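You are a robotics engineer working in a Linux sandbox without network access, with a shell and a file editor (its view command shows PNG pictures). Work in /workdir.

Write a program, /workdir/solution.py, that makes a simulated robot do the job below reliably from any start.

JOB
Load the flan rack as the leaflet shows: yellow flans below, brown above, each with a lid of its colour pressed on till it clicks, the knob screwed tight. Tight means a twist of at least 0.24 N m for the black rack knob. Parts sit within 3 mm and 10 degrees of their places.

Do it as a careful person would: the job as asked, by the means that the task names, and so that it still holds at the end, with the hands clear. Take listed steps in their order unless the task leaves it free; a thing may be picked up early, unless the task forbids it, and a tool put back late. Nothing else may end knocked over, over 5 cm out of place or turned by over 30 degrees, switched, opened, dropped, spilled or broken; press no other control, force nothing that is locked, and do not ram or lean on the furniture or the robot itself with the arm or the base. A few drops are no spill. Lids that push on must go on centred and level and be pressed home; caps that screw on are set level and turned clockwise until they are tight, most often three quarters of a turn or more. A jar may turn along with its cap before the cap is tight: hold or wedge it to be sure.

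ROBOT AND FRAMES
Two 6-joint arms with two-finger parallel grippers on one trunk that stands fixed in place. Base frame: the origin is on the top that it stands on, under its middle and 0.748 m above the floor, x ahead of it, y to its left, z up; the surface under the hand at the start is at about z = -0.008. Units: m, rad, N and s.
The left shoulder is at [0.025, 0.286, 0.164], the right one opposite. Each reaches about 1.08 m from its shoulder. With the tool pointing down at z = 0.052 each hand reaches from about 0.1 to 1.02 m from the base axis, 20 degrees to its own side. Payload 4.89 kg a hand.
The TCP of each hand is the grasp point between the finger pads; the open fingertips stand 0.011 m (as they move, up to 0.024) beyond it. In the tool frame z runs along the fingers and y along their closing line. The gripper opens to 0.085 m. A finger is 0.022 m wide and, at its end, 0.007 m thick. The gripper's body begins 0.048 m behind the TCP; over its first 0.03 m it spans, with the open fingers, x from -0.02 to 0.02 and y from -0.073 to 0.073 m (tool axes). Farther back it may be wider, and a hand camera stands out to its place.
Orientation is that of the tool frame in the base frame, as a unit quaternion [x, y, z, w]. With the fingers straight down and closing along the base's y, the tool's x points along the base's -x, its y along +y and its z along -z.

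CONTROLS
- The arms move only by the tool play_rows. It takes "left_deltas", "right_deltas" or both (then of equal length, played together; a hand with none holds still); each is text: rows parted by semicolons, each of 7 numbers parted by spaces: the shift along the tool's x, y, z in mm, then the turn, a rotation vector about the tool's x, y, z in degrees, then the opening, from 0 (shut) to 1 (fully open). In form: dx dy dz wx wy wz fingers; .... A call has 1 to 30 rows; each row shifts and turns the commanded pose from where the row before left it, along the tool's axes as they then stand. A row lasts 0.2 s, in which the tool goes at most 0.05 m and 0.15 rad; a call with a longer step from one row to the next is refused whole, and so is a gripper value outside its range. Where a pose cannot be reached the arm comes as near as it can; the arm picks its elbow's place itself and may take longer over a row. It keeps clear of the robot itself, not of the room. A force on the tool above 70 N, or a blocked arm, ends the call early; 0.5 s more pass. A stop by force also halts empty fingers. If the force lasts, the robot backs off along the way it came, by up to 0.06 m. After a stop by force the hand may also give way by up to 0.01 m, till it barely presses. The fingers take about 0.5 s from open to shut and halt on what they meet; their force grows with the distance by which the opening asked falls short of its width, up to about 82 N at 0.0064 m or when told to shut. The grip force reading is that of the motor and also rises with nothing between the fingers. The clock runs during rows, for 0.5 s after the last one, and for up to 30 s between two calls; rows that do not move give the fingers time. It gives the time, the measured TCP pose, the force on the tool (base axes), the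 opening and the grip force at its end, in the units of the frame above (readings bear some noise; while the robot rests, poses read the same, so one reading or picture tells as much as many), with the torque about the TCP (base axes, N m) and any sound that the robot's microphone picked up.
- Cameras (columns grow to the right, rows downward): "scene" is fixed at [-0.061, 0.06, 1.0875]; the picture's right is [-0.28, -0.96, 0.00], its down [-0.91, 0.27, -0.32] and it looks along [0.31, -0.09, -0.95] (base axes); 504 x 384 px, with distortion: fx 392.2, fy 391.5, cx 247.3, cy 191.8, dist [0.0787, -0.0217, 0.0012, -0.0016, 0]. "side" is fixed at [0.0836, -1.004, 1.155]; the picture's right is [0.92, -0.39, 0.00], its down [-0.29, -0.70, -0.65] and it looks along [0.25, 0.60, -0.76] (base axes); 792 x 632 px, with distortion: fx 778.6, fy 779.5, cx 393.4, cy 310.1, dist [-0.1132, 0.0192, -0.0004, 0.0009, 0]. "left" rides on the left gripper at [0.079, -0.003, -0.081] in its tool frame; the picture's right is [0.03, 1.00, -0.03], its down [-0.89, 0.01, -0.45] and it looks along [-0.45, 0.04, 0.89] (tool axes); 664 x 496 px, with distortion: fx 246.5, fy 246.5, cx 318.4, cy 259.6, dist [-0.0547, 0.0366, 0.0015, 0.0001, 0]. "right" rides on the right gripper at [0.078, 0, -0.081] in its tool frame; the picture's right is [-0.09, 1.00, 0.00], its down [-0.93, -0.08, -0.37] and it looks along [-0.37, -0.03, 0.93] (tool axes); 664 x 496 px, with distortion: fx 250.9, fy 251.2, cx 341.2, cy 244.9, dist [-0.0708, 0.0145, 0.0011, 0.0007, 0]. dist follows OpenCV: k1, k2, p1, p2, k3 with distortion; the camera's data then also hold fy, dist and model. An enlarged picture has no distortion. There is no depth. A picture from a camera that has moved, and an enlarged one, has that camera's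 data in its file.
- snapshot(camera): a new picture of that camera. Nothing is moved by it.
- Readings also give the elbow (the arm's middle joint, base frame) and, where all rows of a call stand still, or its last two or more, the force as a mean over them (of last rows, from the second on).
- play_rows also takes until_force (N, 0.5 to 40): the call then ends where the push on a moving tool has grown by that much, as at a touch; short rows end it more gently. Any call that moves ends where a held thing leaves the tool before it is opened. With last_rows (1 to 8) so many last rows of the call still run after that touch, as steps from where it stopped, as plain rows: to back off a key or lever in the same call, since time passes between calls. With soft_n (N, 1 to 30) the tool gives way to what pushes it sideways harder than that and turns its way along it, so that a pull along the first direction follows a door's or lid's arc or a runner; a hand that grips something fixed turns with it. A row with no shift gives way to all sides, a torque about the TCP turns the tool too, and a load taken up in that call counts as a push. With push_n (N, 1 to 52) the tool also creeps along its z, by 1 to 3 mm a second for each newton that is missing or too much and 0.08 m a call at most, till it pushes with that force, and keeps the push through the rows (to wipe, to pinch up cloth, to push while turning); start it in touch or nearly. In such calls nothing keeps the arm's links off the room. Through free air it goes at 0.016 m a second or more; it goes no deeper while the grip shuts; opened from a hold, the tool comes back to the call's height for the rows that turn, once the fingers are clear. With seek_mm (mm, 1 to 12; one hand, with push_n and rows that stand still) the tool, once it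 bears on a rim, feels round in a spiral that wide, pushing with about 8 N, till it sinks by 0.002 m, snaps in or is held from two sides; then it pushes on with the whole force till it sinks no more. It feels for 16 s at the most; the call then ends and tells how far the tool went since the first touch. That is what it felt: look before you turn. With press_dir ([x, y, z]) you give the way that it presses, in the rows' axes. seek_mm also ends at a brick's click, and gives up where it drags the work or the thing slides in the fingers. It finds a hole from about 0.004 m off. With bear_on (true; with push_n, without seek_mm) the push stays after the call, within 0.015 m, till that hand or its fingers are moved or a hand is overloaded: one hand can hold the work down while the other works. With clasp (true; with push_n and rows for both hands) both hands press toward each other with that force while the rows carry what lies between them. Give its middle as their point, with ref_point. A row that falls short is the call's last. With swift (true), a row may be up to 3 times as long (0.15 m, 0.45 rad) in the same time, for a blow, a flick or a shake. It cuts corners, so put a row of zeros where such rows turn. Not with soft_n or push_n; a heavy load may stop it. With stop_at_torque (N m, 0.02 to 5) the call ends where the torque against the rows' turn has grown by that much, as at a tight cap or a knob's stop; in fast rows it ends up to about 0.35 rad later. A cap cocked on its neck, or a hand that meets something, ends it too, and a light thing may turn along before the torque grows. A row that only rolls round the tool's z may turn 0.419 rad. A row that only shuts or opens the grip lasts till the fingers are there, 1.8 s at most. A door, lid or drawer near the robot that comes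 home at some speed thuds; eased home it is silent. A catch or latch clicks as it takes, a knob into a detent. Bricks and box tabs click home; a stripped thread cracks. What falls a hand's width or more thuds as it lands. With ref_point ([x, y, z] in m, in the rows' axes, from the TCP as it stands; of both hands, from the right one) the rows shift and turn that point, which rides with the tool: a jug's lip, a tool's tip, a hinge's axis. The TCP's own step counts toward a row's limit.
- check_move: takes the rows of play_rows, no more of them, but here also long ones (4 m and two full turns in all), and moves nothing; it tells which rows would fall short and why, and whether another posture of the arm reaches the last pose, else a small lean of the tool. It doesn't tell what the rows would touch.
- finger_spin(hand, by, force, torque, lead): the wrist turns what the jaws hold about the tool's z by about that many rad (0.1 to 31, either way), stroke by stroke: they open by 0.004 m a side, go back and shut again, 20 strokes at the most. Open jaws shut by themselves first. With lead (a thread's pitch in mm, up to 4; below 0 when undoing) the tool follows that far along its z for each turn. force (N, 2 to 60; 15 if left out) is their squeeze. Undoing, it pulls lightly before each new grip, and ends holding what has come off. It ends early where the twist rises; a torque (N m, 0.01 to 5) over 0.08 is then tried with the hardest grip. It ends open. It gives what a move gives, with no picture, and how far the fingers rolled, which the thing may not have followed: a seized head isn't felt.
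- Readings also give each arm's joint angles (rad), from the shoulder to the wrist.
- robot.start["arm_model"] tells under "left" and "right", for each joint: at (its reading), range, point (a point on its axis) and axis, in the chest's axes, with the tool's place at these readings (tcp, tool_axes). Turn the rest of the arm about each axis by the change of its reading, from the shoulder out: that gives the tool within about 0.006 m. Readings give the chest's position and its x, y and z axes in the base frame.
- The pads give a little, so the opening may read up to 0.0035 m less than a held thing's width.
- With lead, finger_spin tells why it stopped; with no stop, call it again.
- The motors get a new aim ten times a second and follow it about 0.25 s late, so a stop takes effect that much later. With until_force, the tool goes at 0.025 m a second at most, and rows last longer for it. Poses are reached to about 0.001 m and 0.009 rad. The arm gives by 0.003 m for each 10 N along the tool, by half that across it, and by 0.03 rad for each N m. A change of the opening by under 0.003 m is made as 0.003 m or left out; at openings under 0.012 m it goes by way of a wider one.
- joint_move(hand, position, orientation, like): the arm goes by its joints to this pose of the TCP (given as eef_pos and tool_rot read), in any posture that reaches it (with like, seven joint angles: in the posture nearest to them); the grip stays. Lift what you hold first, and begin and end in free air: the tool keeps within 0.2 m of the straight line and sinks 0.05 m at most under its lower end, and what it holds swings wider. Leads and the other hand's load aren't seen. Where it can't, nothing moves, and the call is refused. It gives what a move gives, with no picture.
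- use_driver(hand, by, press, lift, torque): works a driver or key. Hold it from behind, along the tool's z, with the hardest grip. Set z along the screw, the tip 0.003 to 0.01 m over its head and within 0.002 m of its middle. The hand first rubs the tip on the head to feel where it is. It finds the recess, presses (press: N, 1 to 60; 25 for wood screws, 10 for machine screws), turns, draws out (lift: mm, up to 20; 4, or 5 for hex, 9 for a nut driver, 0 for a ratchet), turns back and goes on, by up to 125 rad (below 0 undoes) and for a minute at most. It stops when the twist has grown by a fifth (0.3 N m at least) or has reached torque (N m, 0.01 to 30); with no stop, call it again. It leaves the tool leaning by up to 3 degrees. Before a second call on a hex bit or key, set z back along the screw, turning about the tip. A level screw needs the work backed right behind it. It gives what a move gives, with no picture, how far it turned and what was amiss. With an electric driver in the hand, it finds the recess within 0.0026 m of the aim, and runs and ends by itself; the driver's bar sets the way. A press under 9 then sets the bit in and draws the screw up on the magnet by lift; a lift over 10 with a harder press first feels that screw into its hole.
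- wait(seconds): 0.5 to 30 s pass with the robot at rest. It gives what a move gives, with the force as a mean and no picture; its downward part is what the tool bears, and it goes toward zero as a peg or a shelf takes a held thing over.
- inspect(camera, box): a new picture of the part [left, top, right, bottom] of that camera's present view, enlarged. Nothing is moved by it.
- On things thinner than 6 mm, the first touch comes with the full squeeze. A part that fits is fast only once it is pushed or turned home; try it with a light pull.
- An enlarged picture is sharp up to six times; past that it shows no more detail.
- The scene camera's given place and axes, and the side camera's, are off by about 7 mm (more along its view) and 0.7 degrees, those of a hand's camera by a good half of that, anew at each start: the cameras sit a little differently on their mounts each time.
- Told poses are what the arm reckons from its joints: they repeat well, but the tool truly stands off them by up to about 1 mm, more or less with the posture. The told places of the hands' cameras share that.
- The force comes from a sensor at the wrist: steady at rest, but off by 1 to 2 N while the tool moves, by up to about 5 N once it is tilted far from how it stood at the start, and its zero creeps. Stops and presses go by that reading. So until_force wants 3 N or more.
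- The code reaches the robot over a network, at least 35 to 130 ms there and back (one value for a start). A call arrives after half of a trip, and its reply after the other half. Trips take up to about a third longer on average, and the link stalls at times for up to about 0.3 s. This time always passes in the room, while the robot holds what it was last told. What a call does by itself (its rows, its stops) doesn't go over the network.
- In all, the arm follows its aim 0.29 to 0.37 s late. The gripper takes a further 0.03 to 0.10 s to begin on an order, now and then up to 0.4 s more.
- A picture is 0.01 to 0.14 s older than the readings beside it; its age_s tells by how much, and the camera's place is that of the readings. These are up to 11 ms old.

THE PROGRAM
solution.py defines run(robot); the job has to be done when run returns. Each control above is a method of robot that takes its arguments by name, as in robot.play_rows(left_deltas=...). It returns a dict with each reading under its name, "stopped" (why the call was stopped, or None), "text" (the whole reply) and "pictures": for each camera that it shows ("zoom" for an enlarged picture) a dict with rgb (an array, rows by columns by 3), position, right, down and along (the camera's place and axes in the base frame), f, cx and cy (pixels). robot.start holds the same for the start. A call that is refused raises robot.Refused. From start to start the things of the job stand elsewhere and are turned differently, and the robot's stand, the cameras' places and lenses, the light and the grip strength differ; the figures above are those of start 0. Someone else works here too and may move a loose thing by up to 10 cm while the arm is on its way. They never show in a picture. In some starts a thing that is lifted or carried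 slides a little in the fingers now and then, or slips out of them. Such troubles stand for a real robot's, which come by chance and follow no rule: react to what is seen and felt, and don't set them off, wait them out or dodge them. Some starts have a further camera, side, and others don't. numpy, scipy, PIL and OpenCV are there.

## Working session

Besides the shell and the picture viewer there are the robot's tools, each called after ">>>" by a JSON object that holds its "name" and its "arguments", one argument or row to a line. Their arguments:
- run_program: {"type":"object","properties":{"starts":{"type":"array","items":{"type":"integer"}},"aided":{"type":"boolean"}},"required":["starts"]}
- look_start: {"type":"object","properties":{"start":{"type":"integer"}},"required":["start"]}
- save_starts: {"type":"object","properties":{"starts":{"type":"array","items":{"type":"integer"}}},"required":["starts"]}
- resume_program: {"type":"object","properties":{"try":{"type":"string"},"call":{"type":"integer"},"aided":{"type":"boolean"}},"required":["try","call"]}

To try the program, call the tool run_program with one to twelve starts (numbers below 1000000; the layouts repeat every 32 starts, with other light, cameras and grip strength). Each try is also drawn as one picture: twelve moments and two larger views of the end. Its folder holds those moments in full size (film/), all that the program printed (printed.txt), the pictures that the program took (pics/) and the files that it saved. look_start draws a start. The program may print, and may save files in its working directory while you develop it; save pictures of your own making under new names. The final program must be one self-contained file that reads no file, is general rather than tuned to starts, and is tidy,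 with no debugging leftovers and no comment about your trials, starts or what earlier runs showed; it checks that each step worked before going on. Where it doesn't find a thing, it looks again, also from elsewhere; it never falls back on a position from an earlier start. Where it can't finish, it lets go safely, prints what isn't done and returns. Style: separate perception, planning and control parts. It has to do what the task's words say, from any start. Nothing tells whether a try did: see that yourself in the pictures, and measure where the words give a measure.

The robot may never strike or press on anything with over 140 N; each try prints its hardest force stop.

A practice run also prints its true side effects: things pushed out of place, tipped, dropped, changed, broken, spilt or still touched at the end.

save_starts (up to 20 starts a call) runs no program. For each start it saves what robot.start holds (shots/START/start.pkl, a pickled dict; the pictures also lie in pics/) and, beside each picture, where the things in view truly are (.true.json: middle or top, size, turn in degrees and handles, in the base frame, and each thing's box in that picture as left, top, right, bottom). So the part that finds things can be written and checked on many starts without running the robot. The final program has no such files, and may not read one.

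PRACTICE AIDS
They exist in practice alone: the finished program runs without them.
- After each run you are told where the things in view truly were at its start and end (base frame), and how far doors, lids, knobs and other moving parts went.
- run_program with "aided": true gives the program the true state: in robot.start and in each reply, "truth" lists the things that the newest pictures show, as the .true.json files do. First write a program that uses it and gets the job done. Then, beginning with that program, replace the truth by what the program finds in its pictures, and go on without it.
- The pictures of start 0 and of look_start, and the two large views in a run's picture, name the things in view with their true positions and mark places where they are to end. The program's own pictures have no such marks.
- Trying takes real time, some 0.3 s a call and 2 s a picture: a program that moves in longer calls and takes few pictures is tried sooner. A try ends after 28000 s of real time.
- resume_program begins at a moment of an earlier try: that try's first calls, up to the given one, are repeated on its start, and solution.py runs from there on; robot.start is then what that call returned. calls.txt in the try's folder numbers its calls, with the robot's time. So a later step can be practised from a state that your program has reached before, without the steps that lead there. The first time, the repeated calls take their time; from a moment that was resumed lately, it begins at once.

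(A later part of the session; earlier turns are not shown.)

```bash
cd /workdir && cat src/c_planning.py src/d_control.py
```

```text
# ======================================================================================
# Planning: reach, clearance, grasps and routes
# ======================================================================================

SHOULDER = np.array([0.06, -0.42, 0.164])
UPPER_ARM, FOREARM, WRIST_OFFSET, WRIST_LINK, HAND_LENGTH = 0.425, 0.392, 0.1335, 0.1, 0.242
MIRROR = {"right": np.array([1, 1, 1]), "left": np.array([1, -1, 1])}


def posture(side, pose):
    """Joint angles and the places of shoulder, elbow and wrist joints for a pose; None out of reach."""
    mirror = MIRROR[side]
    x_axis, z_axis = pose.R[:, 0] * mirror, pose.R[:, 2] * mirror
    wrist = pose.p * mirror - HAND_LENGTH * z_axis - SHOULDER
    if np.hypot(*wrist[:2]) < WRIST_OFFSET + 0.02:
        return None
    swing = np.arctan2(wrist[1], wrist[0]) - np.arcsin(WRIST_OFFSET / np.hypot(*wrist[:2]))
    ahead, inward = heading(swing), heading(swing + np.pi / 2)
    pitch = np.arctan2(-z_axis @ ahead, -z_axis[2])
    link = np.cos(pitch) * ahead - np.sin(pitch) * UP
    end = wrist - WRIST_LINK * link - WRIST_OFFSET * inward
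    cosine = (end @ end - UPPER_ARM ** 2 - FOREARM ** 2) / (2 * UPPER_ARM * FOREARM)
    if abs(cosine) > 1:
        return None
    bend = np.arccos(cosine)
    lift = np.arctan2(end @ ahead, end[2]) - np.arctan2(FOREARM * np.sin(bend), UPPER_ARM + FOREARM * cosine)
    roll = np.arctan2(np.cross(x_axis, link) @ z_axis, -x_axis @ link)
    angles = np.array([swing, lift, bend, lift + bend - pitch, np.pi / 2 - np.arcsin(z_axis @ inward), roll])
    elbow = UPPER_ARM * (np.sin(lift) * ahead + np.cos(lift) * UP)
    return angles, (np.array([elbow, end, end + WRIST_OFFSET * inward, wrist]) + SHOULDER) * mirror


JOINT_LIMITS = np.array([[-2.0, -1.6, 0.35, -1.05, 0.5, -2.9], [2.0, 1.9, 2.73, 4.65, 2.64, 2.9]])
PARKING, TURNING_PLACE = np.array([0.37, -0.38, 0.28]), np.array([0.35, -0.13, 0.0])
OPEN_HAND = corners(hand_boxes(FULL_OPENING)).reshape(-1, 3)


def segment_distances(points, start, end):
    share = np.clip((points - start) @ (end - start) / np.sum((end - start) ** 2), 0, 1)
    return np.linalg.norm(points - start - share[:, None] * (end - start), axis=1)


def in_reach(side, pose, leeway=0.0):
    """Whether the arm gets there with its hand clear of its own upper arm and base; leeway is in rad."""
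    found = posture(side, pose)
    if found is None or np.abs(found[0] - found[0].clip(*JOINT_LIMITS)).max() > leeway:
        return False
    hand, elbow = pose.outward(OPEN_HAND) * MIRROR[side], found[1][0] * MIRROR[side]
    offset = 0.138 * heading(found[0][0] + np.pi / 2)
    return (segment_distances(hand, SHOULDER + offset, elbow + offset).min() > 0.097 - 0.1 * leeway
            and segment_distances(hand, SHOULDER * [1, 1, 0], SHOULDER).min() > 0.105 - 0.1 * leeway)


def robot_points(side):
    """Points on the camera stand, the plates under the arms and the other arm when it is parked."""
    rings = [circle(55 if z < 100 else 40, z, spacing=15) for z in range(0, 700, 25)]
    rings += [circle(70, z, at=(100, 290, 0), spacing=15) for z in range(90, 700, 25)]
    rings += [circle(75, z, at=PARKING * MIRROR["left"] / MM, spacing=15) for z in range(-20, 320, 25)]
    plates = [line(a * mirror, b * mirror, spacing=4) for mirror in MIRROR.values() for inset in (0, 5, 10, 20)
              for a, b in product([(160 - inset, -320 - inset, 3)], [(-40, -320 - inset, 3), (160 - inset, -520, 3)])]
    return np.vstack(rings + plates)[:, :3] * MM * MIRROR[side]


class Room:
    """The space in which one arm moves."""

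    PADDING = np.array([1.5, 2.5, 4, 1.5, 2.5, 4, 6, 6, 6, 6, 6]) * MM
    JOINT_RADIUS = 0.07
    MARGIN, AMPLE = 12 * MM, 20 * MM

    def __init__(self, scene, side, *ignored):
        self.side, self.table, self.walls = side, scene.table, scene.walls
        self.points = np.vstack([robot_points(side), scene.fixtures, *(t.surface() for t in scene.besides(*ignored))])
        self.tall = self.points[self.points[:, 2] > 0.07]

    def from_walls(self, points):
        return -max((wall.inward(points)[..., 0].max() for wall in self.walls), default=-1)

    def clearance(self, hand, boxes, leeway=0.0):
        """How much room the hand has beyond the padding of its boxes; minus infinity where the arm cannot be."""
        if not in_reach(self.side, hand, leeway):
            return -np.inf
        joints, outline = posture(self.side, hand)[1][1:], hand.outward(corners(boxes))
        if (outline[..., 2].min() < self.table + 0.5 * MM or self.from_walls(outline) < 0
                or self.from_walls(joints) < self.JOINT_RADIUS
                or np.linalg.norm(self.tall - joints[:, None], axis=2).min() < self.JOINT_RADIUS):
            return -np.inf
        local = hand.inward(self.points)
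        local = local[np.all((local > boxes[:, 0].min(0) - 0.03) & (local < boxes[:, 1].max(0) + 0.03), 1), None]
        outside = np.maximum(boxes[:, 0] - local, local - boxes[:, 1])
        distances = np.linalg.norm(np.maximum(outside, 0), axis=2) + np.minimum(outside.max(2), 0)
        return (distances - self.PADDING).min(initial=self.AMPLE)

    def space_round(self, thing):
        near = np.linalg.norm(self.points - thing.pose.p, axis=1) < 0.15
        return thing.distances(self.points[near]).min(initial=0.05)

    def swing(self, start, goal, stride):
        """Poses on an arc round the arm's base, turning the way that keeps the wrist in its range."""
        base = SHOULDER * MIRROR[self.side]
        first, last = (np.array([bearing(p), np.hypot(*p[:2]), p[2]]) for p in (start.p - base, goal.p - base))
        change = posture(self.side, goal)[0] - posture(self.side, start)[0]
        twist = (change[0] - change[5]) * MIRROR[self.side][1]
        twist += wrap(Pose(R=goal.R @ start.R.T).yaw - twist)
        untwisted = Pose(R=turn(-UP * twist) @ goal.R)
        length = np.linalg.norm((last - first) * [max(first[1], last[1]), 1, 1])
        count = int(max(length / stride, (abs(twist) + start.gap(untwisted)[1]) / 0.14)) + 1
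        shares = np.arange(1, count + 1) / count
        return [Pose(base + heading(angle) * radius + UP * z, turn(UP * twist * share) @ start.toward(untwisted, share).R)
                for share, (angle, radius, z) in zip(shares, first + np.outer(shares, last - first))]

    def route(self, start, goal, opening, load=None):
        """The lowest clear way out of the start, across, and in to the goal, or None."""
        boxes, stride = hand_boxes(opening), (30 if load else 45) * MM

        def leeway(hand):
            return 0.2 * hand.near(start, 0.15, 0.5) * (not in_reach(self.side, start))

        def room_at(hand):
            round_load = self.space_round(load.at(hand @ load.pose)) - 3 * MM if load else np.inf
            return min(self.clearance(hand, boxes, leeway(hand)), round_load)

        def way_out(pose, height):
            rise = max(height - pose.p[2], 0)
            above, behind = pose.raised(rise), pose.drawn_back(-rise / pose.R[2, 2])
            if all(in_reach(self.side, hand, leeway(hand)) for hand in between(pose, above)):
                return above
            return behind if all(room_at(hand) > 0 for hand in between(pose, behind, 15 * MM)) else None

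        def drawn_in(pose):
            return pose.shifted([min(0.42 - pose.p[0], 0), 0, 0])

        def at_turning_place(pose):
            base, place = SHOULDER * MIRROR[self.side], TURNING_PLACE * MIRROR[self.side] + UP * pose.p[2]
            return Pose(place, turn(UP * (bearing(place - base) - bearing(pose.p - base))) @ pose.R)

        heights = np.arange(min(start.p[2], goal.p[2], 0.3), 0.36, 0.02)
        detours = [(), (drawn_in,), (at_turning_place,), (drawn_in, at_turning_place)]
        for tight, detour, height in [*product([False], detours, heights), *product([True], detours, heights[::-2])]:
            ends = first, last = way_out(start, height), way_out(goal, height)
            if not (first and last):
                continue
            rooms = np.array([room_at(end) for end in ends])
            if rooms.min() < (-4 * MM if tight else self.MARGIN):
                continue

            def is_clear(hand):
                away = np.array([max(hand.gap(end)[0] - 25 * MM, 0) for end in ends])
                return room_at(hand) > min(self.MARGIN, *(rooms + away / 5)) - 0.5 * MM

            stops = [first, *(stop(first) for stop in detour), *(stop(last) for stop in detour[::-1]), last]
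            legs = [(a, b) for a, b in zip(stops, stops[1:]) if not a.near(b, 0.1 * MM, 0.1 * DEG)]
            if all(map(is_clear, stops)) and all(is_clear(hand) for leg in legs for hand in self.swing(*leg, 15 * MM)):
                across = [hand for a, b in legs for hand in (a, *self.swing(a, b, stride))]
                return [*between(start, first, stride), *across, last, *between(last, goal, stride), goal]
        return None


@dataclass
class Handling:
    """How a kind of part is held and set in; lengths in mm, choices with the best first."""
    width: float        # between the jaws
    squeeze: float      # how far under that width they are told to shut
    heights: tuple      # of the pads' lowest point over the part's underside
    gaps: tuple         # beside it while the jaws are open
    touch: float        # force in N that tells it has met something
    tolerance: float    # how far over its seat it may come to bear


HANDLING = {"tier": Handling(23.1, 5.5, (24,), (10,), 10, 5),
            "flan": Handling(50.0, 3.0, (29, 34), (7, 3.5), 4, 4.5),
            "lid": Handling(55.0, 4.0, (2.5, 5, 7), (6, 3), 4, 3),
            "guard": Handling(24.9, 3.2, (5.5,), (9,), 6, 4.5),
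            "knob": Handling(33.5, 4.5, (13,), (8,), 4, 4.5)}
TILTS = np.array([0, 15, 28, 40, 48]) * DEG
YAWS = np.arange(0, 360, 10) * DEG
LOOKING_DISTANCE = 65 * MM


def seats(scene, thing):
    """The poses in which the part may go onto the rack next, turned every way that its shape allows."""
    yaws = np.arange(0, 359 * DEG, thing.shape.period) if thing.shape.period else YAWS
    return [Pose.upright(seat.p, yaw + seat.yaw * bool(thing.shape.period))
            for seat, yaw in product(scene.open_seats(thing.kind), yaws)]


@dataclass
class Approach:
    """Where the hand is to be, where it lines up for that, and where it looks from first."""
    hand: Pose
    entry: Pose
    lookout: Pose
    opening: float
    clearance: float
    cost: float


class Planner:
    """Chooses grasps and ways to set parts down; it shuns hand poses that have failed."""

    def __init__(self, scene):
        self.scene, self.failed = scene, []

    def effort(self, side, hand, now):
        found = posture(side, hand)
        if found is None:
            return np.inf
        return (2 * max(abs(found[0][5]) - 2, 0) + 0.6 * np.sqrt(now.gap(hand)[1])
                + 8 * sum(hand.near(pose, 20 * MM, 25 * DEG) for pose in self.failed))

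    def placing(self, room, load, poses, now):
        """The best approach to set the load down in one of the poses, or None."""
        handling, best = HANDLING[load.kind], None
        for gap in handling.gaps:
            opening = (handling.width * load.scale + 2 * gap) * MM
            boxes = hand_boxes(opening)
            for seat in poses:
                hand = seat @ load.pose.inverse()
                on_post = self.scene.from_post(seat.p) < 0.02
                entry = hand.raised(self.scene.post.top[2] + 7 * MM - seat.p[2] if on_post else 13 * MM)
                lookout = entry.drawn_back(LOOKING_DISTANCE)
                effort = self.effort(room.side, hand, now) + min(20 * now.gap(lookout)[0], 1)
                clearance = np.inf
                for pose in [hand, *between(hand, entry, 20 * MM), *between(entry, lookout, 25 * MM)]:
                    clearance = min(clearance, room.clearance(pose, boxes))
                    cost = effort + 0.6 * max(8 - clearance / MM, 0)
                    if clearance < 0 or best and cost >= best.cost:
                        break
                else:
                    best = Approach(hand, entry, lookout, opening, clearance, cost)
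            if best:
                break
        return best

    def grasping(self, side, thing, now):
        """The best approach to take the thing, preferably so that it can go straight onto the rack, or None."""
        handling, room = HANDLING[thing.kind], Room(self.scene, side, thing)
        width = handling.width * thing.scale * MM
        choices = []
        for yaw, tilt, (rank, height) in product(YAWS, TILTS, enumerate(handling.heights)):
            rotation = hand_rotation(yaw, tilt)
            pad = UP * height * MM + heading(yaw) * PAD_HALF_WIDTH * (1 - tilt / (45 * DEG))
            hand = thing.pose @ Pose(pad - rotation @ [-PAD_HALF_WIDTH, 0, tip_reach(width)], rotation)
            cost = self.effort(side, hand, now) + 6 * tilt + 2 * rank ** 2
            hold = (tilt, height, round(wrap(yaw + DEG, thing.shape.period) / DEG) if thing.shape.period else 0)
            choices += [(cost + 1.5 * k, hand, width + 2 * gap * MM, hold) for k, gap in enumerate(handling.gaps)]
        best, onward = None, {}
        for cost, hand, opening, hold in sorted(choices, key=lambda choice: choice[0]):
            if best and cost >= best.cost:
                break
            swept, lookout = hand_boxes(opening, width), hand.drawn_back(LOOKING_DISTANCE)
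            swept[:, 0, 2] -= LOOKING_DISTANCE
            clearance = room.clearance(hand, swept)
            cost += max(4 - clearance / MM, 0) + 20 * (clearance < 0)
            if cost < (best.cost if best else np.inf) and room.clearance(lookout, hand_boxes(opening)) > 0:
                if hold not in onward:
                    load = thing.at(hand.inverse() @ thing.pose)
                    place = self.placing(room, load, seats(self.scene, thing), hand)
                    onward[hold] = place.cost if place else 15
                if best is None or cost + onward[hold] < best.cost:
                    best = Approach(hand, lookout, lookout, opening, clearance, cost + onward[hold])
        return best

    def free_spots(self, room, thing):
        """Poses on the bare table or a tray's floor, in easy reach and with the most room round them."""
        grid = ground_grid(np.array([0.36, -0.2, 0]) * MIRROR[room.side], (0.2, 0.26), 0.02).reshape(-1, 3)
        spots = [thing.at(Pose(self.scene.ground(point))) for point in grid
                 if np.linalg.norm((point * MIRROR[room.side] - SHOULDER)[:2]) > 0.29
                 and room.from_walls(point) > 0.17 + thing.radius]
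        spots = sorted(spots, key=room.space_round)[-4:]
        poses = [Pose.upright(spot.pose.p, yaw) for spot, yaw in product(spots, YAWS[::3])]
        return [pose for pose in poses if room.space_round(thing.at(pose)) > 5 * MM]

    def pressing(self, side, lid, now):
        """The pose in which the shut fingertips touch the middle of the lid."""
        room, boxes = Room(self.scene, side, lid), hand_boxes(0)
        hands = [Pose(lid.top + UP * (tip_reach(0) - 1.5 * MM), hand_rotation(yaw)) for yaw in YAWS]
        return min(hands, key=lambda hand: self.effort(side, hand, now) - room.clearance(hand.raised(8 * MM), boxes) / MM)

    def viewpoints(self, side, mount):
        """Hand poses from which its camera looks at the rack from all round."""
        room, boxes, poses = Room(self.scene, side), hand_boxes(FULL_OPENING), []
        for yaw in np.arange(-60, 211, 54) * DEG * MIRROR[side][1]:
            rotation = hand_rotation(yaw, -20 * DEG)
            eye = self.scene.foot.pose.p + UP * 0.085 - 0.26 * unit(rotation @ mount.R @ [0, -0.25, 1])
            poses.append(Pose(eye - rotation @ mount.p, rotation))
        return [pose for pose in poses if room.clearance(pose, boxes) > 15 * MM]


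# ======================================================================================
# Control: one arm with its gripper and camera
# ======================================================================================

MOST_ROWS = 30


class Arm:
    """The load is the thing in the hand, with its pose in the tool frame."""

    def __init__(self, robot, side):
        self.robot, self.side, self.load, self.clicked = robot, side, None, False
        self.read(robot.start)
        self.aim, self.opening = self.pose, FULL_OPENING
        self.viewfinder = View(robot.start["pictures"][side])
        self.mount, self.mount_error = self.pose.inverse() @ self.viewfinder.told, Pose()

    def read(self, reply):
        own = {key[len(self.side) + 1:]: value for key, value in reply.items() if key.startswith(self.side)}
        self.pose = Pose(own["eef_pos"], Rotation.from_quat(own["tool_rot"]).as_matrix())
        self.force, self.torque = np.array(own["contact_force"]), np.array(own["wrist_torque"])
        self.width, self.roll = own["gripper_width"], own["joint angles"][-1] * MIRROR[self.side][1]
        self.clicked |= "snap" in str(reply.get("heard"))
        return reply["stopped"]

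    def rows(self, path):
        steps = [a.inverse() @ b for a, b in zip([self.aim, *path], path)]
        rows = [[*step.p / MM, *turn_vector(step.R) / DEG, self.opening / FULL_OPENING] for step in steps]
        return {f"{self.side}_deltas": "; ".join(" ".join(f"{value:.4f}" for value in row) for row in rows)}

    def can_follow(self, path):
        every = len(path) // MOST_ROWS + 1
        return "fall short" not in self.robot.check_move(**self.rows(path[::-every][::-1]))["text"]

    def follow(self, path, **options):
        """Plays the poses, one a row, as far as the first stop; returns why it stopped, if it did."""
        for first in range(0, max(len(path) - 1, 1), MOST_ROWS - 1):
            part = path[first:first + MOST_ROWS]
            stopped = self.read(self.robot.play_rows(**self.rows(part), **options))
            self.track(part[-1], stopped)
            if self.load and self.width < self.opening + 1 * MM:
                lost, self.load = self.load, None
                raise Setback(f"the {lost} slipped out of the fingers")
            if stopped:
                return stopped
        return None

    def track(self, aim, stopped):
        """Keeps the reckoning of the commanded pose in step with the readings."""
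        if not stopped and np.linalg.norm(self.force) > 6:
            self.aim = aim
        else:
            self.aim = aim.toward(self.pose, 0.3 if aim.near(self.pose, 1.5 * MM, 0.8 * DEG) and not stopped else 1.0)

    def go(self, goal, stride=25 * MM, **options):
        stride = max(stride, self.aim.gap(goal)[0] / (MOST_ROWS - 2))
        return self.follow([*between(self.aim, goal, stride), goal], **options)

    def set_opening(self, opening):
        self.opening = np.clip(opening, 0, FULL_OPENING)
        self.follow([self.aim])

    def release(self, opening):
        """Lets go; returns the load as it then stands in the room."""
        thing, self.load = self.load.at(self.pose @ self.load.pose), None
        self.set_opening(opening)
        return thing

    def spin(self, **options):
        stopped = self.read(self.robot.finger_spin(hand=self.side, **options))
        self.aim, self.opening = self.pose, min(self.width, FULL_OPENING)
        return stopped

    def look(self, *things):
        """A view from the hand's camera: all that it sees, or enlarged on some things."""
        if things:
            finder = self.viewfinder
            finder.camera = self.pose @ self.mount @ self.mount_error
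            pixels = finder.project(np.vstack([thing.surface() for thing in things])).clip(0, finder.size)
            low, high = pixels.min(0), pixels.max(0)
            half = min(((high - low + 40) / finder.size).max(), 1) * finder.size / 2
            middle = np.clip((low + high) / 2, half, finder.size - half)
            box = np.rint([*middle - half, *middle + half]).astype(int).tolist()
            picture = self.robot.inspect(camera=self.side, box=box)["pictures"]["zoom"]
        else:
            picture = self.robot.snapshot(camera=self.side)["pictures"][self.side]
        return View(picture, self.mount_error, self.pose, self.width)
```

```bash
cd /workdir && cat src/e_job.py; cat dev/y0.py
```

```text
# ======================================================================================
# The job: the leaflet's steps, each checked before the next
# ======================================================================================

LEAFLET = [("tier", "", 1), ("flan", "yellow", 3), ("lid", "yellow", 3),
           ("tier", "", 2), ("flan", "brown", 3), ("lid", "brown", 3), ("guard", "", 1), ("knob", "", 1)]

# The right camera's place and the hand's yaw and tilt for looking round; the left arm mirrors them.
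SURVEY = [(0.33, -0.30, 0.40, 0, 10), (0.40, -0.32, 0.38, 90, 20), (0.42, -0.20, 0.36, 165, 10),
          (0.22, -0.13, 0.31, 20, -10), (0.34, -0.04, 0.36, -80, 20)]
SECOND_LOOK = np.array([0.0, 0.04, -0.03])

LID_PRESSES = (20, 32, 42, 52)
TIGHT = 0.5
MOST_SETBACKS, MOST_IN_A_ROW = 20, 5


class Job:
    def __init__(self, robot):
        self.robot, self.scene = robot, Scene()
        self.arms = {side: Arm(robot, side) for side in MIRROR}
        self.planner = Planner(self.scene)
        self.calibrated, self.surveys = False, 0

    def run(self):
        progress = []
        while len(progress) < MOST_SETBACKS and progress.count(len(self.scene.rack)) < MOST_IN_A_ROW:
            try:
                for arm in self.arms.values():
                    self.put_aside(arm)
                self.survey()
                self.assemble()
                break
            except (Setback, self.robot.Refused) as trouble:
                print(f"Setback: {trouble}")
                progress.append(len(self.scene.rack))
        self.withdraw()
        undone = [f"{colour} {kind} not on the rack".strip() for kind, colour in self.steps_left()]
        undone += [f"{thing} not fastened" for thing in self.unfastened()]
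        print("Not done: " + "; ".join(undone) if undone else "The rack is loaded and the knob is tight.")

    def steps_left(self):
        return [(kind, colour) for kind, colour, count in LEAFLET if len(self.scene.on_rack(kind, colour)) < count]

    def unfastened(self):
        return [thing for thing in self.scene.rack if thing.kind in ("lid", "knob") and not thing.fastened]

    def assemble(self):
        self.fasten()
        while self.steps_left():
            arm, thing = self.choose(*self.steps_left()[0])
            self.pick(arm, thing)
            self.put_on_rack(arm)
            self.fasten(arm)

    def fasten(self, arm=None):
        for thing in self.unfastened():
            (self.press_lid if thing.kind == "lid" else self.screw_knob)(arm or self.arms["right"], thing)
            thing.fastened = True

    # ---- moving about

    def travel(self, arm, goal, opening=None, then=()):
        """Takes a hand to a pose in free air, from which the further poses must be in reach too."""
        opening = arm.opening if opening is None else opening
        path = Room(self.scene, arm.side).route(arm.aim, goal, max(opening, arm.width), arm.load)
        if not path or not arm.can_follow([*path, *then]):
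            self.planner.failed += then
            raise Setback(f"the {arm.side} arm finds no clear way")
        arm.opening = opening
        if arm.follow(path) or not arm.pose.near(goal, 5 * MM, 3 * DEG):
            raise Setback(f"the {arm.side} arm was held up on its way")

    def park(self, arm):
        goal = Pose(PARKING * MIRROR[arm.side], hand_rotation(0))
        if not arm.pose.near(goal, 10 * MM, 5 * DEG):
            self.travel(arm, goal)

    def make_way(self, arm):
        for other in self.arms.values():
            if other is not arm:
                self.park(other)

    def withdraw(self):
        for step, arm in product((self.put_aside, self.set_down, self.park), self.arms.values()):
            try:
                step(arm)
            except (Setback, self.robot.Refused) as trouble:
                print(f"While withdrawing: {trouble}")

    # ---- looking round

    def survey(self):
        if not self.scene.walls:
            for arm in self.arms.values():
                arm.go(arm.aim.shifted([min(PARKING[0] - arm.aim.p[0], 0), 0, 0]))
        views = {side: self.look_round(arm) for side, arm in self.arms.items()}
        self.surveys += 1
        if not self.calibrated:
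            found = {side: calibrate(views[side], np.array([0.33, -0.14, 0]) * MIRROR[side]) for side in views}
            self.scene.table, self.calibrated = np.mean([table for _, table in found.values()]), True
            for side, (error, table) in found.items():
                arm = self.arms[side]
                arm.mount_error = error.shifted(arm.mount.R[2] * (table - self.scene.table))
        views = [view.remounted(self.arms[side].mount_error) for side in views for view in views[side]]
        self.scene.loose = []
        self.scene.find_fixtures(views)
        self.scene.find_rack(views)
        close_views = self.look_at_rack(self.arms["left"])
        self.scene.measure_rack(close_views)
        for step in self.steps_left()[:1]:
            self.scene.find_in_seats(close_views, *step)
        self.scene.find_parts(views)

    def look_round(self, arm):
        """Views of this arm's half of the table; every other survey takes them from elsewhere."""
        self.make_way(arm)
        views = []
        for *place, yaw, tilt in SURVEY:
            eye = (place + SECOND_LOOK * (self.surveys % 2)) * MIRROR[arm.side]
            rotation = hand_rotation(yaw * DEG * MIRROR[arm.side][1], tilt * DEG)
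            self.travel(arm, Pose(eye - rotation @ arm.mount.p, rotation), FULL_OPENING)
            views.append(arm.look())
        return views

    def look_at_rack(self, arm):
        self.make_way(arm)
        views = []
        for pose in self.planner.viewpoints(arm.side, arm.mount):
            self.travel(arm, pose, FULL_OPENING)
            views.append(arm.look(*self.scene.rack))
        return views

    # ---- taking and placing parts

    def choose(self, kind, colour):
        """The arm and the part to take next; awkward parts go first, while the choice of seats is widest."""
        options = []
        for thing in self.scene.loose:
            arms = [arm for arm in self.arms.values()
                    if (thing.kind, thing.colour) == (kind, colour) and (thing.pose.p * MIRROR[arm.side])[1] < 0.12]
            grasps = [(grasp, arm) for arm in arms if (grasp := self.planner.grasping(arm.side, thing, arm.aim))]
            if grasps:
                grasp, arm = min(grasps, key=lambda option: option[0].cost)
                options.append((grasp.cost + 12 * grasp.hand.lean, arm, thing))
        if not options:
            raise Setback(f"no {colour} {kind} is in sight and in reach".replace("  ", " "))
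        return min(options, key=lambda option: option[0])[1:]

    def pick(self, arm, thing):
        self.make_way(arm)
        view = None
        for _ in range(4):
            grasp = self.planner.grasping(arm.side, thing, arm.aim)
            if not grasp or view and grasp.lookout.near(arm.aim, 8 * MM, 12 * DEG):
                break
            self.travel(arm, grasp.lookout, grasp.opening, [grasp.hand])
            self.scene.check_around(thing.pose.p, arm.look())
            view = arm.look(thing)
            self.scene.follow(thing, view)
        else:
            grasp = None
        if not grasp or grasp.clearance < -1.5 * MM:
            raise Setback(f"the fingers have no room round the {thing}")
        arm.opening = grasp.opening
        arm.go(grasp.entry)
        if arm.go(grasp.hand, 5 * MM, until_force=5):
            self.give_up(arm, grasp, f"the fingers met something on the way to the {thing}")
        hold = thing.pose.inverse() @ grasp.hand
        self.scene.follow(thing, arm.look(thing), earlier=[view])
        if not arm.pose.near(thing.pose @ hold, 1.5 * MM, 3 * DEG):
            arm.go(thing.pose @ hold, 2 * MM, until_force=5)
        handling = HANDLING[thing.kind]
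        width = handling.width * thing.scale * MM
        arm.set_opening(width - handling.squeeze * MM)
        if abs(arm.width - width) > 2 * MM:
            arm.set_opening(grasp.opening)
            self.give_up(arm, grasp, f"the jaws did not close on the {thing} alone")
        self.scene.loose.remove(thing)
        arm.load = thing.at(arm.pose.inverse() @ thing.pose)
        arm.go(arm.aim.raised(15 * MM), 8 * MM)

    def give_up(self, arm, approach, reason):
        self.planner.failed.append(approach.hand)
        arm.go(approach.entry)
        raise Setback(reason)

    def line_up(self, arm):
        """Brings the load over its seat and sees how it lies in the hand and where the seat is."""
        scene, seen = self.scene, False
        for _ in range(4):
            place = self.planner.placing(Room(scene, arm.side), arm.load, seats(scene, arm.load), arm.aim)
            if not place:
                break
            if seen and place.lookout.near(arm.aim, 10 * MM, 12 * DEG):
                return place
            self.travel(arm, place.lookout, then=[place.hand])
            thing = arm.load.at(arm.pose @ arm.load.pose)
            seat = (place.hand @ arm.load.pose).p
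            support = min(scene.rack, key=lambda other: other.distances([seat - UP * 3 * MM])[0])
            view, seen = arm.look(thing, support, scene.rack[-1]), True
            thing = locate_held(thing, view, scene.rack)
            arm.load.pose = arm.pose.inverse() @ thing.pose
            if thing.score < scene.LEAST_SCORE:
                raise Setback(f"the {thing} has shifted in the fingers")
            scene.follow_rack([view], [thing])
            if thing.kind == "lid":
                scene.follow_flan(support, view, [thing])
        raise Setback(f"the {arm.load} cannot go onto the rack as it is held")

    def lower(self, arm, place):
        """Lowers the load till it bears; returns how far it stands over its seat."""
        touch = HANDLING[arm.load.kind].touch
        arm.go(arm.aim.raised(place.hand.p[2] - 5 * MM - arm.aim.p[2]), touch * MM / 2, until_force=touch, soft_n=max(touch / 5, 1))
        return arm.pose.p[2] - place.hand.p[2]

    def set_in(self, arm, place):
        """Lowers the load into its seat, feeling round for it if need be; tells whether it went in."""
        tolerance = HANDLING[arm.load.kind].tolerance * MM
        if arm.go(place.entry, until_force=8):
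            return False
        if self.lower(arm, place) > tolerance:
            arm.follow([arm.aim] * 5, push_n=8, seek_mm=4, press_dir=(-UP @ arm.aim.R).tolist())
            if not arm.clicked and self.lower(arm, place) > tolerance:
                return False
        return arm.load.kind != "knob" or self.start_thread(arm)

    def put_on_rack(self, arm):
        arm.clicked = False
        for _ in range(3):
            place = self.line_up(arm)
            if self.set_in(arm, place):
                break
            arm.go(arm.aim.raised(max(place.entry.p[2] - arm.aim.p[2], 10 * MM)), 5 * MM, soft_n=2)
        else:
            self.planner.failed.append(place.hand)
            raise Setback(f"the {arm.load} does not go into its seat")
        thing = arm.release(place.opening)
        thing.fastened = thing.kind == "lid" and arm.clicked
        self.scene.loose.append(thing)
        arm.go(arm.aim.raised(50 * MM))
        if not thing.fastened:
            view = arm.look(thing, *self.scene.rack[-2:])
            self.scene.follow_rack([view], [thing])
            self.scene.follow(thing, view)
        if not self.scene.adopt(thing):
            raise Setback(f"the {thing} does not sit in its seat")

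    def put_aside(self, arm):
        """Sets down in a free spot whatever the hand holds."""
        if arm.load:
            room = Room(self.scene, arm.side)
            place = self.planner.placing(room, arm.load, self.planner.free_spots(room, arm.load), arm.aim)
            if not place:
                raise Setback(f"there is no room to put the {arm.load} down")
            self.travel(arm, place.entry.raised(20 * MM), then=[place.hand])
            self.set_down(arm)

    def set_down(self, arm):
        """Lowers whatever the hand holds till it bears, and lets go."""
        if arm.load:
            drop = (arm.aim @ arm.load.pose).p[2] - self.scene.table + 10 * MM
            arm.go(arm.aim.raised(-drop), 2 * MM, until_force=HANDLING[arm.load.kind].touch)
            self.scene.loose.append(arm.release(arm.width + 12 * MM))

    # ---- fastening

    def press_lid(self, arm, lid):
        """Presses the lid's middle with the shut fingers, harder each time, till it has clicked."""
        self.make_way(arm)
        arm.clicked = False
        hand = self.planner.pressing(arm.side, lid, arm.aim)
        self.travel(arm, hand.raised(20 * MM), 0, [hand])
        arm.go(hand.raised(-5 * MM), 3 * MM, until_force=4)
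        for force in LID_PRESSES:
            if not arm.clicked:
                arm.follow([arm.aim] * 12, push_n=force)
        arm.go(arm.aim.raised(40 * MM))
        if not arm.clicked:
            self.scene.rack.remove(lid)
            self.scene.loose.append(lid)
            self.pick(arm, lid)
            raise Setback(f"the {lid} did not click")

    def turn_knob(self, arm, angle, step, **options):
        return arm.follow([arm.aim @ Pose.upright((0, 0, 0), a) for a in np.arange(step, angle + step / 2, step)], **options)

    def start_thread(self, arm):
        """Gives the held knob a first turn, and tries with a light pull that the thread has taken it."""
        self.turn_knob(arm, np.clip(2.8 - arm.roll, 8 * DEG, np.pi), 8 * DEG, push_n=4, soft_n=2)
        arm.aim = arm.pose
        arm.go(arm.aim.raised(3.5 * MM), 1 * MM)
        pulled = arm.force[2]
        arm.go(arm.aim.raised(-2 * MM), 1 * MM)
        return arm.force[2] - pulled > 2

    def screw_knob(self, arm, knob):
        self.make_way(arm)
        guard, = self.scene.on_rack("guard")
        for _ in range(5):
            self.reach_knob(arm, knob)
            stopped = arm.spin(by=31, force=15, torque=0.05, lead=1.25)
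            arm.go(arm.aim.raised(40 * MM))
            view = arm.look(knob, guard)
            self.scene.follow_rack([view])
            self.scene.follow_knob(knob, view)
            if stopped and knob.pose.p[2] < guard.top[2] + 2.5 * MM and self.tighten(arm, knob):
                return
        raise Setback("the knob does not get tight")

    def reach_knob(self, arm, knob):
        hand = Pose(knob.pose.p + UP * 35 * MM, hand_rotation(bearing(knob.pose.p - SHOULDER * MIRROR[arm.side])))
        self.travel(arm, hand.raised(40 * MM), 50 * MM, [hand])
        if arm.go(hand, 5 * MM, until_force=5):
            raise Setback("the fingers met something on the way to the knob")

    def tighten(self, arm, knob):
        """Turns the seated knob in short steps while pressing down, so that the rack does not turn along."""
        self.reach_knob(arm, knob)
        arm.set_opening(28 * MM * knob.scale)
        arm.follow([arm.aim] * 5, push_n=25)
        twists = []
        while len(twists) < 10 and (len(twists) < 4 or min(twists[-2:]) < TIGHT):
            self.turn_knob(arm, 6 * DEG, 2 * DEG, push_n=25)
            twists.append(arm.torque[2])
        arm.set_opening(50 * MM)
        arm.go(arm.aim.raised(50 * MM))
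        return min(twists[-2:]) >= TIGHT


def run(robot):
    Job(robot).run()

# dev: logging round the real job
_print = print
def print(*a): log('PRINT', *a); _print('#%d' % _ST['n'], *a)
def _attach(views, things):
    for v in views:
        if hasattr(v, 'index'): _PICS[v.index]['things'] += [pack(t) for t in things]
_locate = locate
def locate(thing, levels, views, others):
    f = _locate(thing, levels, views, others); _attach(views[-1:], [f])
    log('    locate', thing, ps(f.pose), 'moved', (f.pose.p - thing.pose.p) / MM, 'dyaw %.1f' % (wrap(f.pose.yaw - thing.pose.yaw) / DEG), 'score %.2f' % f.score, 'sc %.3f' % f.scale); return f
_locate_held = locate_held
def locate_held(thing, view, others):
    f = _locate_held(thing, view, others); _attach([view], [f])
    log('    held', thing, 'moved', (f.top - thing.top) @ view.hand.R / MM, 'turn', turn_vector(f.pose.R @ thing.pose.R.T) @ view.hand.R / DEG, 'score %.2f' % f.score); return f
def _after(cls, name, note):
    old = getattr(cls, name)
    def new(s, *a, **k):
        r = old(s, *a, **k); note(s, r, *a, **k); return r
    setattr(cls, name, new)
def _before(cls, name, note):
    old = getattr(cls, name)
    def new(s, *a, **k):
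        note(s, *a, **k); return old(s, *a, **k)
    setattr(cls, name, new)
def _stock(s, r, views):
    log('  STOCK table %.1f scale %.3f trays %d wall %s' % (s.table / MM, s.scale, len(s.trays), ps(s.walls[0])))
    for t in s.besides(): log('     ', 'R' if t in s.rack else ' ', t, ps(t.pose), '%.2f' % t.score)
    _attach(views, s.besides())
_after(Scene, 'find_parts', _stock)
_after(View, 'remounted', lambda s, r, e: setattr(r, 'index', s.index))
_after(Scene, 'measure_rack', lambda s, r, v: (log('  POST', ps(s.foot.pose), '%.3f %.2f' % (s.scale, s.foot.score)), _attach(v, s.rack)))
_fit = fit
def fit(things, views, *a, **k):
    r = _fit(things, views, *a, **k); _ST['score'] = r[0].score; return r
_after(Scene, 'follow_rack', lambda s, r, v, o=(): (log('    rack', ps(s.foot.pose), '%.2f' % _ST['score']), _attach(v, s.rack)))
_before(Job, 'pick', lambda s, arm, t: log('== PICK', t, arm.side, ps(t.pose), 'cpu %.0f' % time.process_time()))
_after(Planner, 'grasping', lambda s, g, side, t, now: log('    grasp', t, side, *([hs(g.hand), 'op %.0f cl %.1f cost %.1f' % (g.opening / MM, g.clearance / MM, g.cost)] if g else [None])))
_after(Job, 'line_up', lambda s, g, arm: log('    place', hs(g.hand), 'op %.0f cl %.1f' % (g.opening / MM, g.clearance / MM), 'seat', ps(g.hand @ arm.load.pose), 'held', arm.load.pose.p / MM))
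_after(Job, 'lower', lambda s, h, arm, place: log('    lowered to %.1f' % (h / MM)))
_after(Scene, 'follow_knob', lambda s, r, k, v: log('    knob over guard %.1f' % ((k.pose.p[2] - s.on_rack('guard')[0].top[2]) / MM)))
_before(Scene, 'follow_flan', lambda s, f, v, o: _ST.update(was=f.pose.p))
_after(Scene, 'follow_flan', lambda s, r, f, v, o: log('    flan moved', (f.pose.p - _ST['was']) / MM, '%.2f' % _ST['score']))
_after(Scene, 'find_rack', lambda s, r, v: log('  RACK', ps(s.foot.pose), '%.2f' % _ST['score']))
run = spied(run)
```

>>> {"name": "run_program", "arguments": {
  "starts": [4,7,9,17]
}}

```text
start 4: the program ran to its end; ended at 900 s after 411 calls; force stops 0; side effects: none; picture: runs/023_start4/film.png
truly, at the start (base frame, m): rack foot middle [0.3, 0.075, 0.073], turned -101.0 degrees; three-cup tier middle [0.581, 0.32, 0.026], turned -33.0 degrees; three-cup tier middle [0.46, -0.326, 0.026], turned -68.0 degrees; egg flan middle [0.364, 0.186, 0.025], turned 28.0 degrees; egg flan middle [0.324, 0.281, 0.025], turned -117.0 degrees; egg flan middle [0.422, 0.27, 0.025], turned -151.0 degrees; coffee flan middle [0.317, 0.397, 0.025], turned -99.0 degrees; coffee flan middle [0.275, 0.243, 0.025], turned 81.0 degrees; coffee flan middle [0.41, 0.372, 0.025], turned 140.0 degrees; spoked lid guard middle [0.437, 0.046, 0.007], turned 73.0 degrees; yellow flan lid middle [0.303, -0.123, 0.01], turned -27.0 degrees; yellow flan lid middle [0.311, -0.193, 0.01], turned 116.0 degrees; yellow flan lid middle [0.278, -0.289, 0.01], turned 21.0 degrees; brown flan lid middle [0.17, -0.279, 0.01], turned -170.0 degrees; brown flan lid middle [0.22, -0.158, 0.01], turned -54.0 degrees; brown flan lid middle [0.213, -0.088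, 0.01], turned 0.0 degrees
truly, at the end (base frame, m): rack foot middle [0.299, 0.075, 0.073], turned -101.0 degrees; three-cup tier middle [0.296, 0.085, 0.092], turned 19.0 degrees; three-cup tier middle [0.31, 0.073, 0.037], turned -102.0 degrees; egg flan middle [0.285, 0.117, 0.035], turned -131.0 degrees; egg flan middle [0.27, 0.042, 0.035], turned 123.0 degrees; egg flan middle [0.343, 0.066, 0.035], turned -141.0 degrees; coffee flan middle [0.343, 0.065, 0.089], turned -159.0 degrees; coffee flan middle [0.27, 0.042, 0.089], turned 82.0 degrees; coffee flan middle [0.286, 0.117, 0.089], turned 161.0 degrees; spoked lid guard middle [0.299, 0.075, 0.127], turned 78.0 degrees; yellow flan lid middle [0.343, 0.066, 0.054], turned -28.0 degrees; yellow flan lid middle [0.285, 0.117, 0.054], turned -124.0 degrees; yellow flan lid middle [0.27, 0.042, 0.054], turned 110.0 degrees; brown flan lid middle [0.27, 0.042, 0.108], turned 159.0 degrees; brown flan lid middle [0.286, 0.117, 0.108], turned -64.0 degrees; brown flan lid middle [0.343, 0.065, 0.108], turned -2.0 degrees
#411 The rack is loaded and the knob is tight.

start 7: the program ran to its end; ended at 1382 s after 678 calls; force stops 0; side effects: none; picture: runs/023_start7/film.png
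truly, at the start (base frame, m): rack foot middle [0.303, -0.022, 0.068], turned -71.0 degrees; three-cup tier middle [0.525, 0.348, 0.02], turned -54.0 degrees; three-cup tier middle [0.626, -0.274, 0.02], turned 142.0 degrees; egg flan middle [0.322, 0.348, 0.02], turned 87.0 degrees; egg flan middle [0.221, 0.3, 0.02], turned 55.0 degrees; egg flan middle [0.221, 0.117, 0.02], turned -27.0 degrees; coffee flan middle [0.218, 0.201, 0.02], turned 73.0 degrees; coffee flan middle [0.291, 0.247, 0.02], turned 20.0 degrees; coffee flan middle [0.333, 0.161, 0.02], turned 84.0 degrees; spoked lid guard middle [0.457, 0.037, 0.002], turned -76.0 degrees; yellow flan lid middle [0.428, -0.172, 0.005], turned -133.0 degrees; yellow flan lid middle [0.439, -0.384, 0.005], turned 147.0 degrees; yellow flan lid middle [0.397, -0.251, 0.005], turned 175.0 degrees; brown flan lid middle [0.339, -0.394, 0.005], turned 134.0 degrees; brown flan lid middle [0.236, -0.247, -0.001], turned 20.0 degrees; brown flan lid middle [0.333, -0.204, 0.005], turned -141.0 degrees
truly, at the end (base frame, m): rack foot middle [0.312, -0.016, 0.068], turned -79.0 degrees; three-cup tier middle [0.323, -0.013, 0.032], turned -75.0 degrees; three-cup tier middle [0.308, -0.026, 0.087], turned 163.0 degrees; egg flan middle [0.3, -0.059, 0.03], turned 0.0 degrees; egg flan middle [0.355, -0.004, 0.03], turned 48.0 degrees; egg flan middle [0.28, 0.016, 0.03], turned 86.0 degrees; coffee flan middle [0.281, 0.017, 0.084], turned 68.0 degrees; coffee flan middle [0.356, -0.005, 0.084], turned 12.0 degrees; coffee flan middle [0.299, -0.059, 0.084], turned 135.0 degrees; spoked lid guard middle [0.311, -0.016, 0.123], turned -76.0 degrees; yellow flan lid middle [0.355, -0.004, 0.049], turned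 -31.0 degrees; yellow flan lid middle [0.28, 0.016, 0.049], turned -160.0 degrees; yellow flan lid middle [0.3, -0.059, 0.049], turned 136.0 degrees; brown flan lid middle [0.299, -0.059, 0.103], turned 104.0 degrees; brown flan lid middle [0.356, -0.005, 0.103], turned 12.0 degrees; brown flan lid middle [0.281, 0.017, 0.103], turned -159.0 degrees
#133 Setback: the yellow lid is not where it was
#392 Setback: the guard slipped out of the fingers
#561 Setback: the knob does not get tight
#678 The rack is loaded and the knob is tight.

start 9: the program ran to its end; ended at 924 s after 452 calls; force stops 0; side effects: none; picture: runs/023_start9/film.png
truly, at the start (base frame, m): rack foot middle [0.303, 0.05, 0.075], turned -88.0 degrees; three-cup tier middle [0.639, 0.32, 0.027], turned -80.0 degrees; three-cup tier middle [0.552, -0.337, 0.027], turned -79.0 degrees; egg flan middle [0.449, 0.369, 0.026], turned 37.0 degrees; egg flan middle [0.344, 0.439, 0.026], turned -111.0 degrees; egg flan middle [0.398, 0.218, 0.026], turned -84.0 degrees; coffee flan middle [0.322, 0.323, 0.026], turned 72.0 degrees; coffee flan middle [0.421, 0.3, 0.026], turned -113.0 degrees; coffee flan middle [0.322, 0.248, 0.026], turned -166.0 degrees; spoked lid guard middle [0.485, 0.099, 0.008], turned -87.0 degrees; yellow flan lid middle [0.166, -0.289, 0.005], turned 94.0 degrees; yellow flan lid middle [0.337, -0.159, 0.011], turned -132.0 degrees; yellow flan lid middle [0.365, -0.253, 0.011], turned 57.0 degrees; brown flan lid middle [0.224, -0.126, 0.011], turned 173.0 degrees; brown flan lid middle [0.242, -0.212, 0.011], turned -13.0 degrees; brown flan lid middle [0.301, -0.09, 0.011], turned -165.0 degrees
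truly, at the end (base frame, m): rack foot middle [0.303, 0.05, 0.075], turned -97.0 degrees; three-cup tier middle [0.315, 0.048, 0.093], turned -97.0 degrees; three-cup tier middle [0.315, 0.049, 0.039], turned -95.0 degrees; egg flan middle [0.285, 0.091, 0.036], turned -140.0 degrees; egg flan middle [0.349, 0.047, 0.036], turned -137.0 degrees; egg flan middle [0.279, 0.013, 0.036], turned -161.0 degrees; coffee flan middle [0.285, 0.091, 0.091], turned 73.0 degrees; coffee flan middle [0.348, 0.044, 0.091], turned 179.0 degrees; coffee flan middle [0.277, 0.013, 0.091], turned -175.0 degrees; spoked lid guard middle [0.304, 0.05, 0.129], turned -96.0 degrees; yellow flan lid middle [0.349, 0.047, 0.055], turned 86.0 degrees; yellow flan lid middle [0.279, 0.013, 0.055], turned -10.0 degrees; yellow flan lid middle [0.285, 0.091, 0.055], turned 119.0 degrees; brown flan lid middle [0.348, 0.044, 0.11], turned 165.0 degrees; brown flan lid middle [0.277, 0.013, 0.11], turned 8.0 degrees; brown flan lid middle [0.285, 0.091, 0.11], turned 177.0 degrees
#220 Setback: the brown flan slipped out of the fingers
#452 The rack is loaded and the knob is tight.

start 17: the program ran to its end; ended at 1137 s after 536 calls; force stops 0; side effects: none; picture: runs/023_start17/film.png
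truly, at the start (base frame, m): rack foot middle [0.249, -0.028, 0.068], turned -79.0 degrees; three-cup tier middle [0.527, 0.323, 0.019], turned -91.0 degrees; three-cup tier middle [0.489, -0.362, 0.019], turned -15.0 degrees; egg flan middle [0.243, 0.309, 0.019], turned -54.0 degrees; egg flan middle [0.236, 0.247, 0.019], turned -15.0 degrees; egg flan middle [0.327, 0.152, 0.019], turned -35.0 degrees; coffee flan middle [0.35, 0.356, 0.025], turned 39.0 degrees; coffee flan middle [0.327, 0.252, 0.019], turned 119.0 degrees; coffee flan middle [0.21, 0.107, 0.023], turned 74.0 degrees; spoked lid guard middle [0.428, 0.069, 0.001], turned -91.0 degrees; yellow flan lid middle [0.244, -0.287, 0.004], turned 75.0 degrees; yellow flan lid middle [0.318, -0.197, 0.004], turned -63.0 degrees; yellow flan lid middle [0.354, -0.344, 0.004], turned -28.0 degrees; brown flan lid middle [0.347, -0.265, 0.004], turned -154.0 degrees; brown flan lid middle [0.242, -0.418, 0.01], turned 63.0 degrees; brown flan lid middle [0.218, -0.197, 0.004], turned 116.0 degrees
truly, at the end (base frame, m): rack foot middle [0.249, -0.028, 0.068], turned -79.0 degrees; three-cup tier middle [0.26, -0.025, 0.086], turned -79.0 degrees; three-cup tier middle [0.242, -0.019, 0.031], turned 42.0 degrees; egg flan middle [0.236, -0.07, 0.029], turned -44.0 degrees; egg flan middle [0.294, -0.018, 0.029], turned 65.0 degrees; egg flan middle [0.22, 0.006, 0.029], turned 84.0 degrees; coffee flan middle [0.235, -0.07, 0.084], turned 19.0 degrees; coffee flan middle [0.22, 0.007, 0.084], turned 110.0 degrees; coffee flan middle [0.294, -0.018, 0.084], turned 75.0 degrees; spoked lid guard middle [0.249, -0.027, 0.123], turned -78.0 degrees; yellow flan lid middle [0.294, -0.018, 0.048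], turned 75.0 degrees; yellow flan lid middle [0.236, -0.07, 0.048], turned -123.0 degrees; yellow flan lid middle [0.22, 0.006, 0.048], turned 101.0 degrees; brown flan lid middle [0.235, -0.07, 0.103], turned -95.0 degrees; brown flan lid middle [0.294, -0.018, 0.103], turned 62.0 degrees; brown flan lid middle [0.22, 0.007, 0.103], turned 106.0 degrees
#90 Setback: the fingers have no room round the yellow flan
#250 Setback: the fingers met something on the way to the yellow lid
#536 The rack is loaded and the knob is tight.
```

```bash
cd /workdir && ls runs/023_start7; cat runs/023_start7/printed.txt | tail -5; grep -n "== PICK\|PRINT" runs/023_start7/dev.txt | tail -14; n=$(grep -n "== PICK guard" runs/023_start7/dev.txt | head -1 | cut -d: -f1); sed -n "$n,+22p" runs/023_start7/dev.txt | cut -c1-220
```

```text
calls.txt
dev.txt
film
film.png
pics
pics.pkl
printed.txt
solution.py
#133 Setback: the yellow lid is not where it was
#392 Setback: the guard slipped out of the fingers
#561 Setback: the knob does not get tight
#678 The rack is loaded and the knob is tight.
325:== PICK yellow lid right (440.5 -383.6 -0.8 y-0.0 l0.0) cpu 95
356:== PICK tier right (634.6 -265.6 -6.8 y111.8 l0.0) cpu 98
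385:== PICK brown flan left (219.1 201.5 -0.8 y-0.0 l0.0) cpu 107
414:== PICK brown flan left (291.5 248.1 -0.8 y-0.0 l0.0) cpu 109
441:== PICK brown flan left (334.1 162.4 -0.8 y-0.0 l0.0) cpu 112
470:== PICK brown lid right (238.4 -246.6 -6.8 y-0.0 l0.0) cpu 116
497:== PICK brown lid right (335.0 -203.4 -0.8 y-0.0 l0.0) cpu 119
528:== PICK brown lid right (340.5 -394.3 -0.8 y-0.0 l0.0) cpu 123
555:== PICK guard right (458.2 37.8 -6.8 y44.4 l0.0) cpu 126
569:PRINT Setback: the guard slipped out of the fingers
626:== PICK guard right (459.0 38.3 -6.8 y42.8 l0.0) cpu 141
655:== PICK knob left (454.0 -52.4 -6.8 y-0.0 l0.0) cpu 144
768:PRINT Setback: the knob does not get tight
889:PRINT The rack is loaded and the knob is tight.
== PICK guard right (458.2 37.8 -6.8 y44.4 l0.0) cpu 126
    grasp guard right (458.2 37.8 23.0 y-75.6 t0.0) op 43 cl 10.5 cost 1.4
#383 t692  right=12 (458.4 37.7 87.9 y-75.8 t0.2) F [-0.2 -0.2 -0.5] T [ 0.05 -0.05  0.  ] w43.7 g0  
#384 pic 105 right f228
#385 pic 106 right f716
    locate guard (457.5 37.1 -6.8 y44.0 l0.0) moved [-0.74 -0.64  0.  ] dyaw -0.4 score 0.76 sc 1.024
    grasp guard right (457.5 37.1 23.0 y-76.0 t0.0) op 43 cl 9.5 cost 1.3
#386 t694  right=2 (457.2 36.9 88.1 y-75.8 t0.2) F [-0.5  0.1  0.2] T [ 0.   -0.07  0.01] w43.7 g0  
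#387 t697  right=15 until_force=5 (457.8 36.8 23.4 y-75.8 t0.2) F [-0.5  0.   0.2] T [ 0.02 -0.08  0.02] w43.7 g0  
#388 pic 107 right f583
    locate guard (457.0 36.9 -6.8 y44.0 l0.0) moved [-0.42 -0.25  0.  ] dyaw 0.0 score 0.81 sc 1.026
#389 t699  right=1 (457.8 36.8 23.4 y-75.8 t0.2) F [-0.3  0.   0.5] T [ 0.02 -0.04  0.02] w25.2 g17  
#390 t700  right=3 (457.7 36.7 38.3 y-75.8 t0.2) F [-0.6 -0.9 -1.3] T [ 0.13 -0.07 -0.01] w25.2 g17  
#392 t702  right=15 (453.8 35.4 141.7 y-75.7 t0.2) F [-0.4 -0.4 -0.7] T [ 0.09 -0.05  0.01] w21.6 g0 STOP<row 6 (right hand): the held thing left the tool; the commanded pose is now the measured one> 
PRINT Setback: the guard slipped out of the fingers
#394 t706  right=16 (397.1 -297.6 309.9 y-0.1 t10.0) F [ 0.4  0.4 -0.8] T [-0.02  0.09 -0.02] w85.3 g0  
#395 pic 108 right f228
#397 t711  right=18 (397.5 -269.2 279.5 y89.9 t20.3) F [-1.5  0.1  0.9] T [ 0.05 -0.23  0.08] w85.3 g0  
#398 pic 109 right f228
#400 t715  right=16 (354.1 -185.1 270.3 y164.9 t9.9) F [-1.1 -1.2  0.3] T [ 0.2  -0.16  0.02] w85.3 g0  
#401 pic 110 right f228
#403 t721  right=26 (307.4 -96.0 248.9 y20.0 t9.8) F [-0.1 -1.3 -0.2] T [ 0.21 -0.07  0.04] w85.3 g0  
#404 pic 111 right f228
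```

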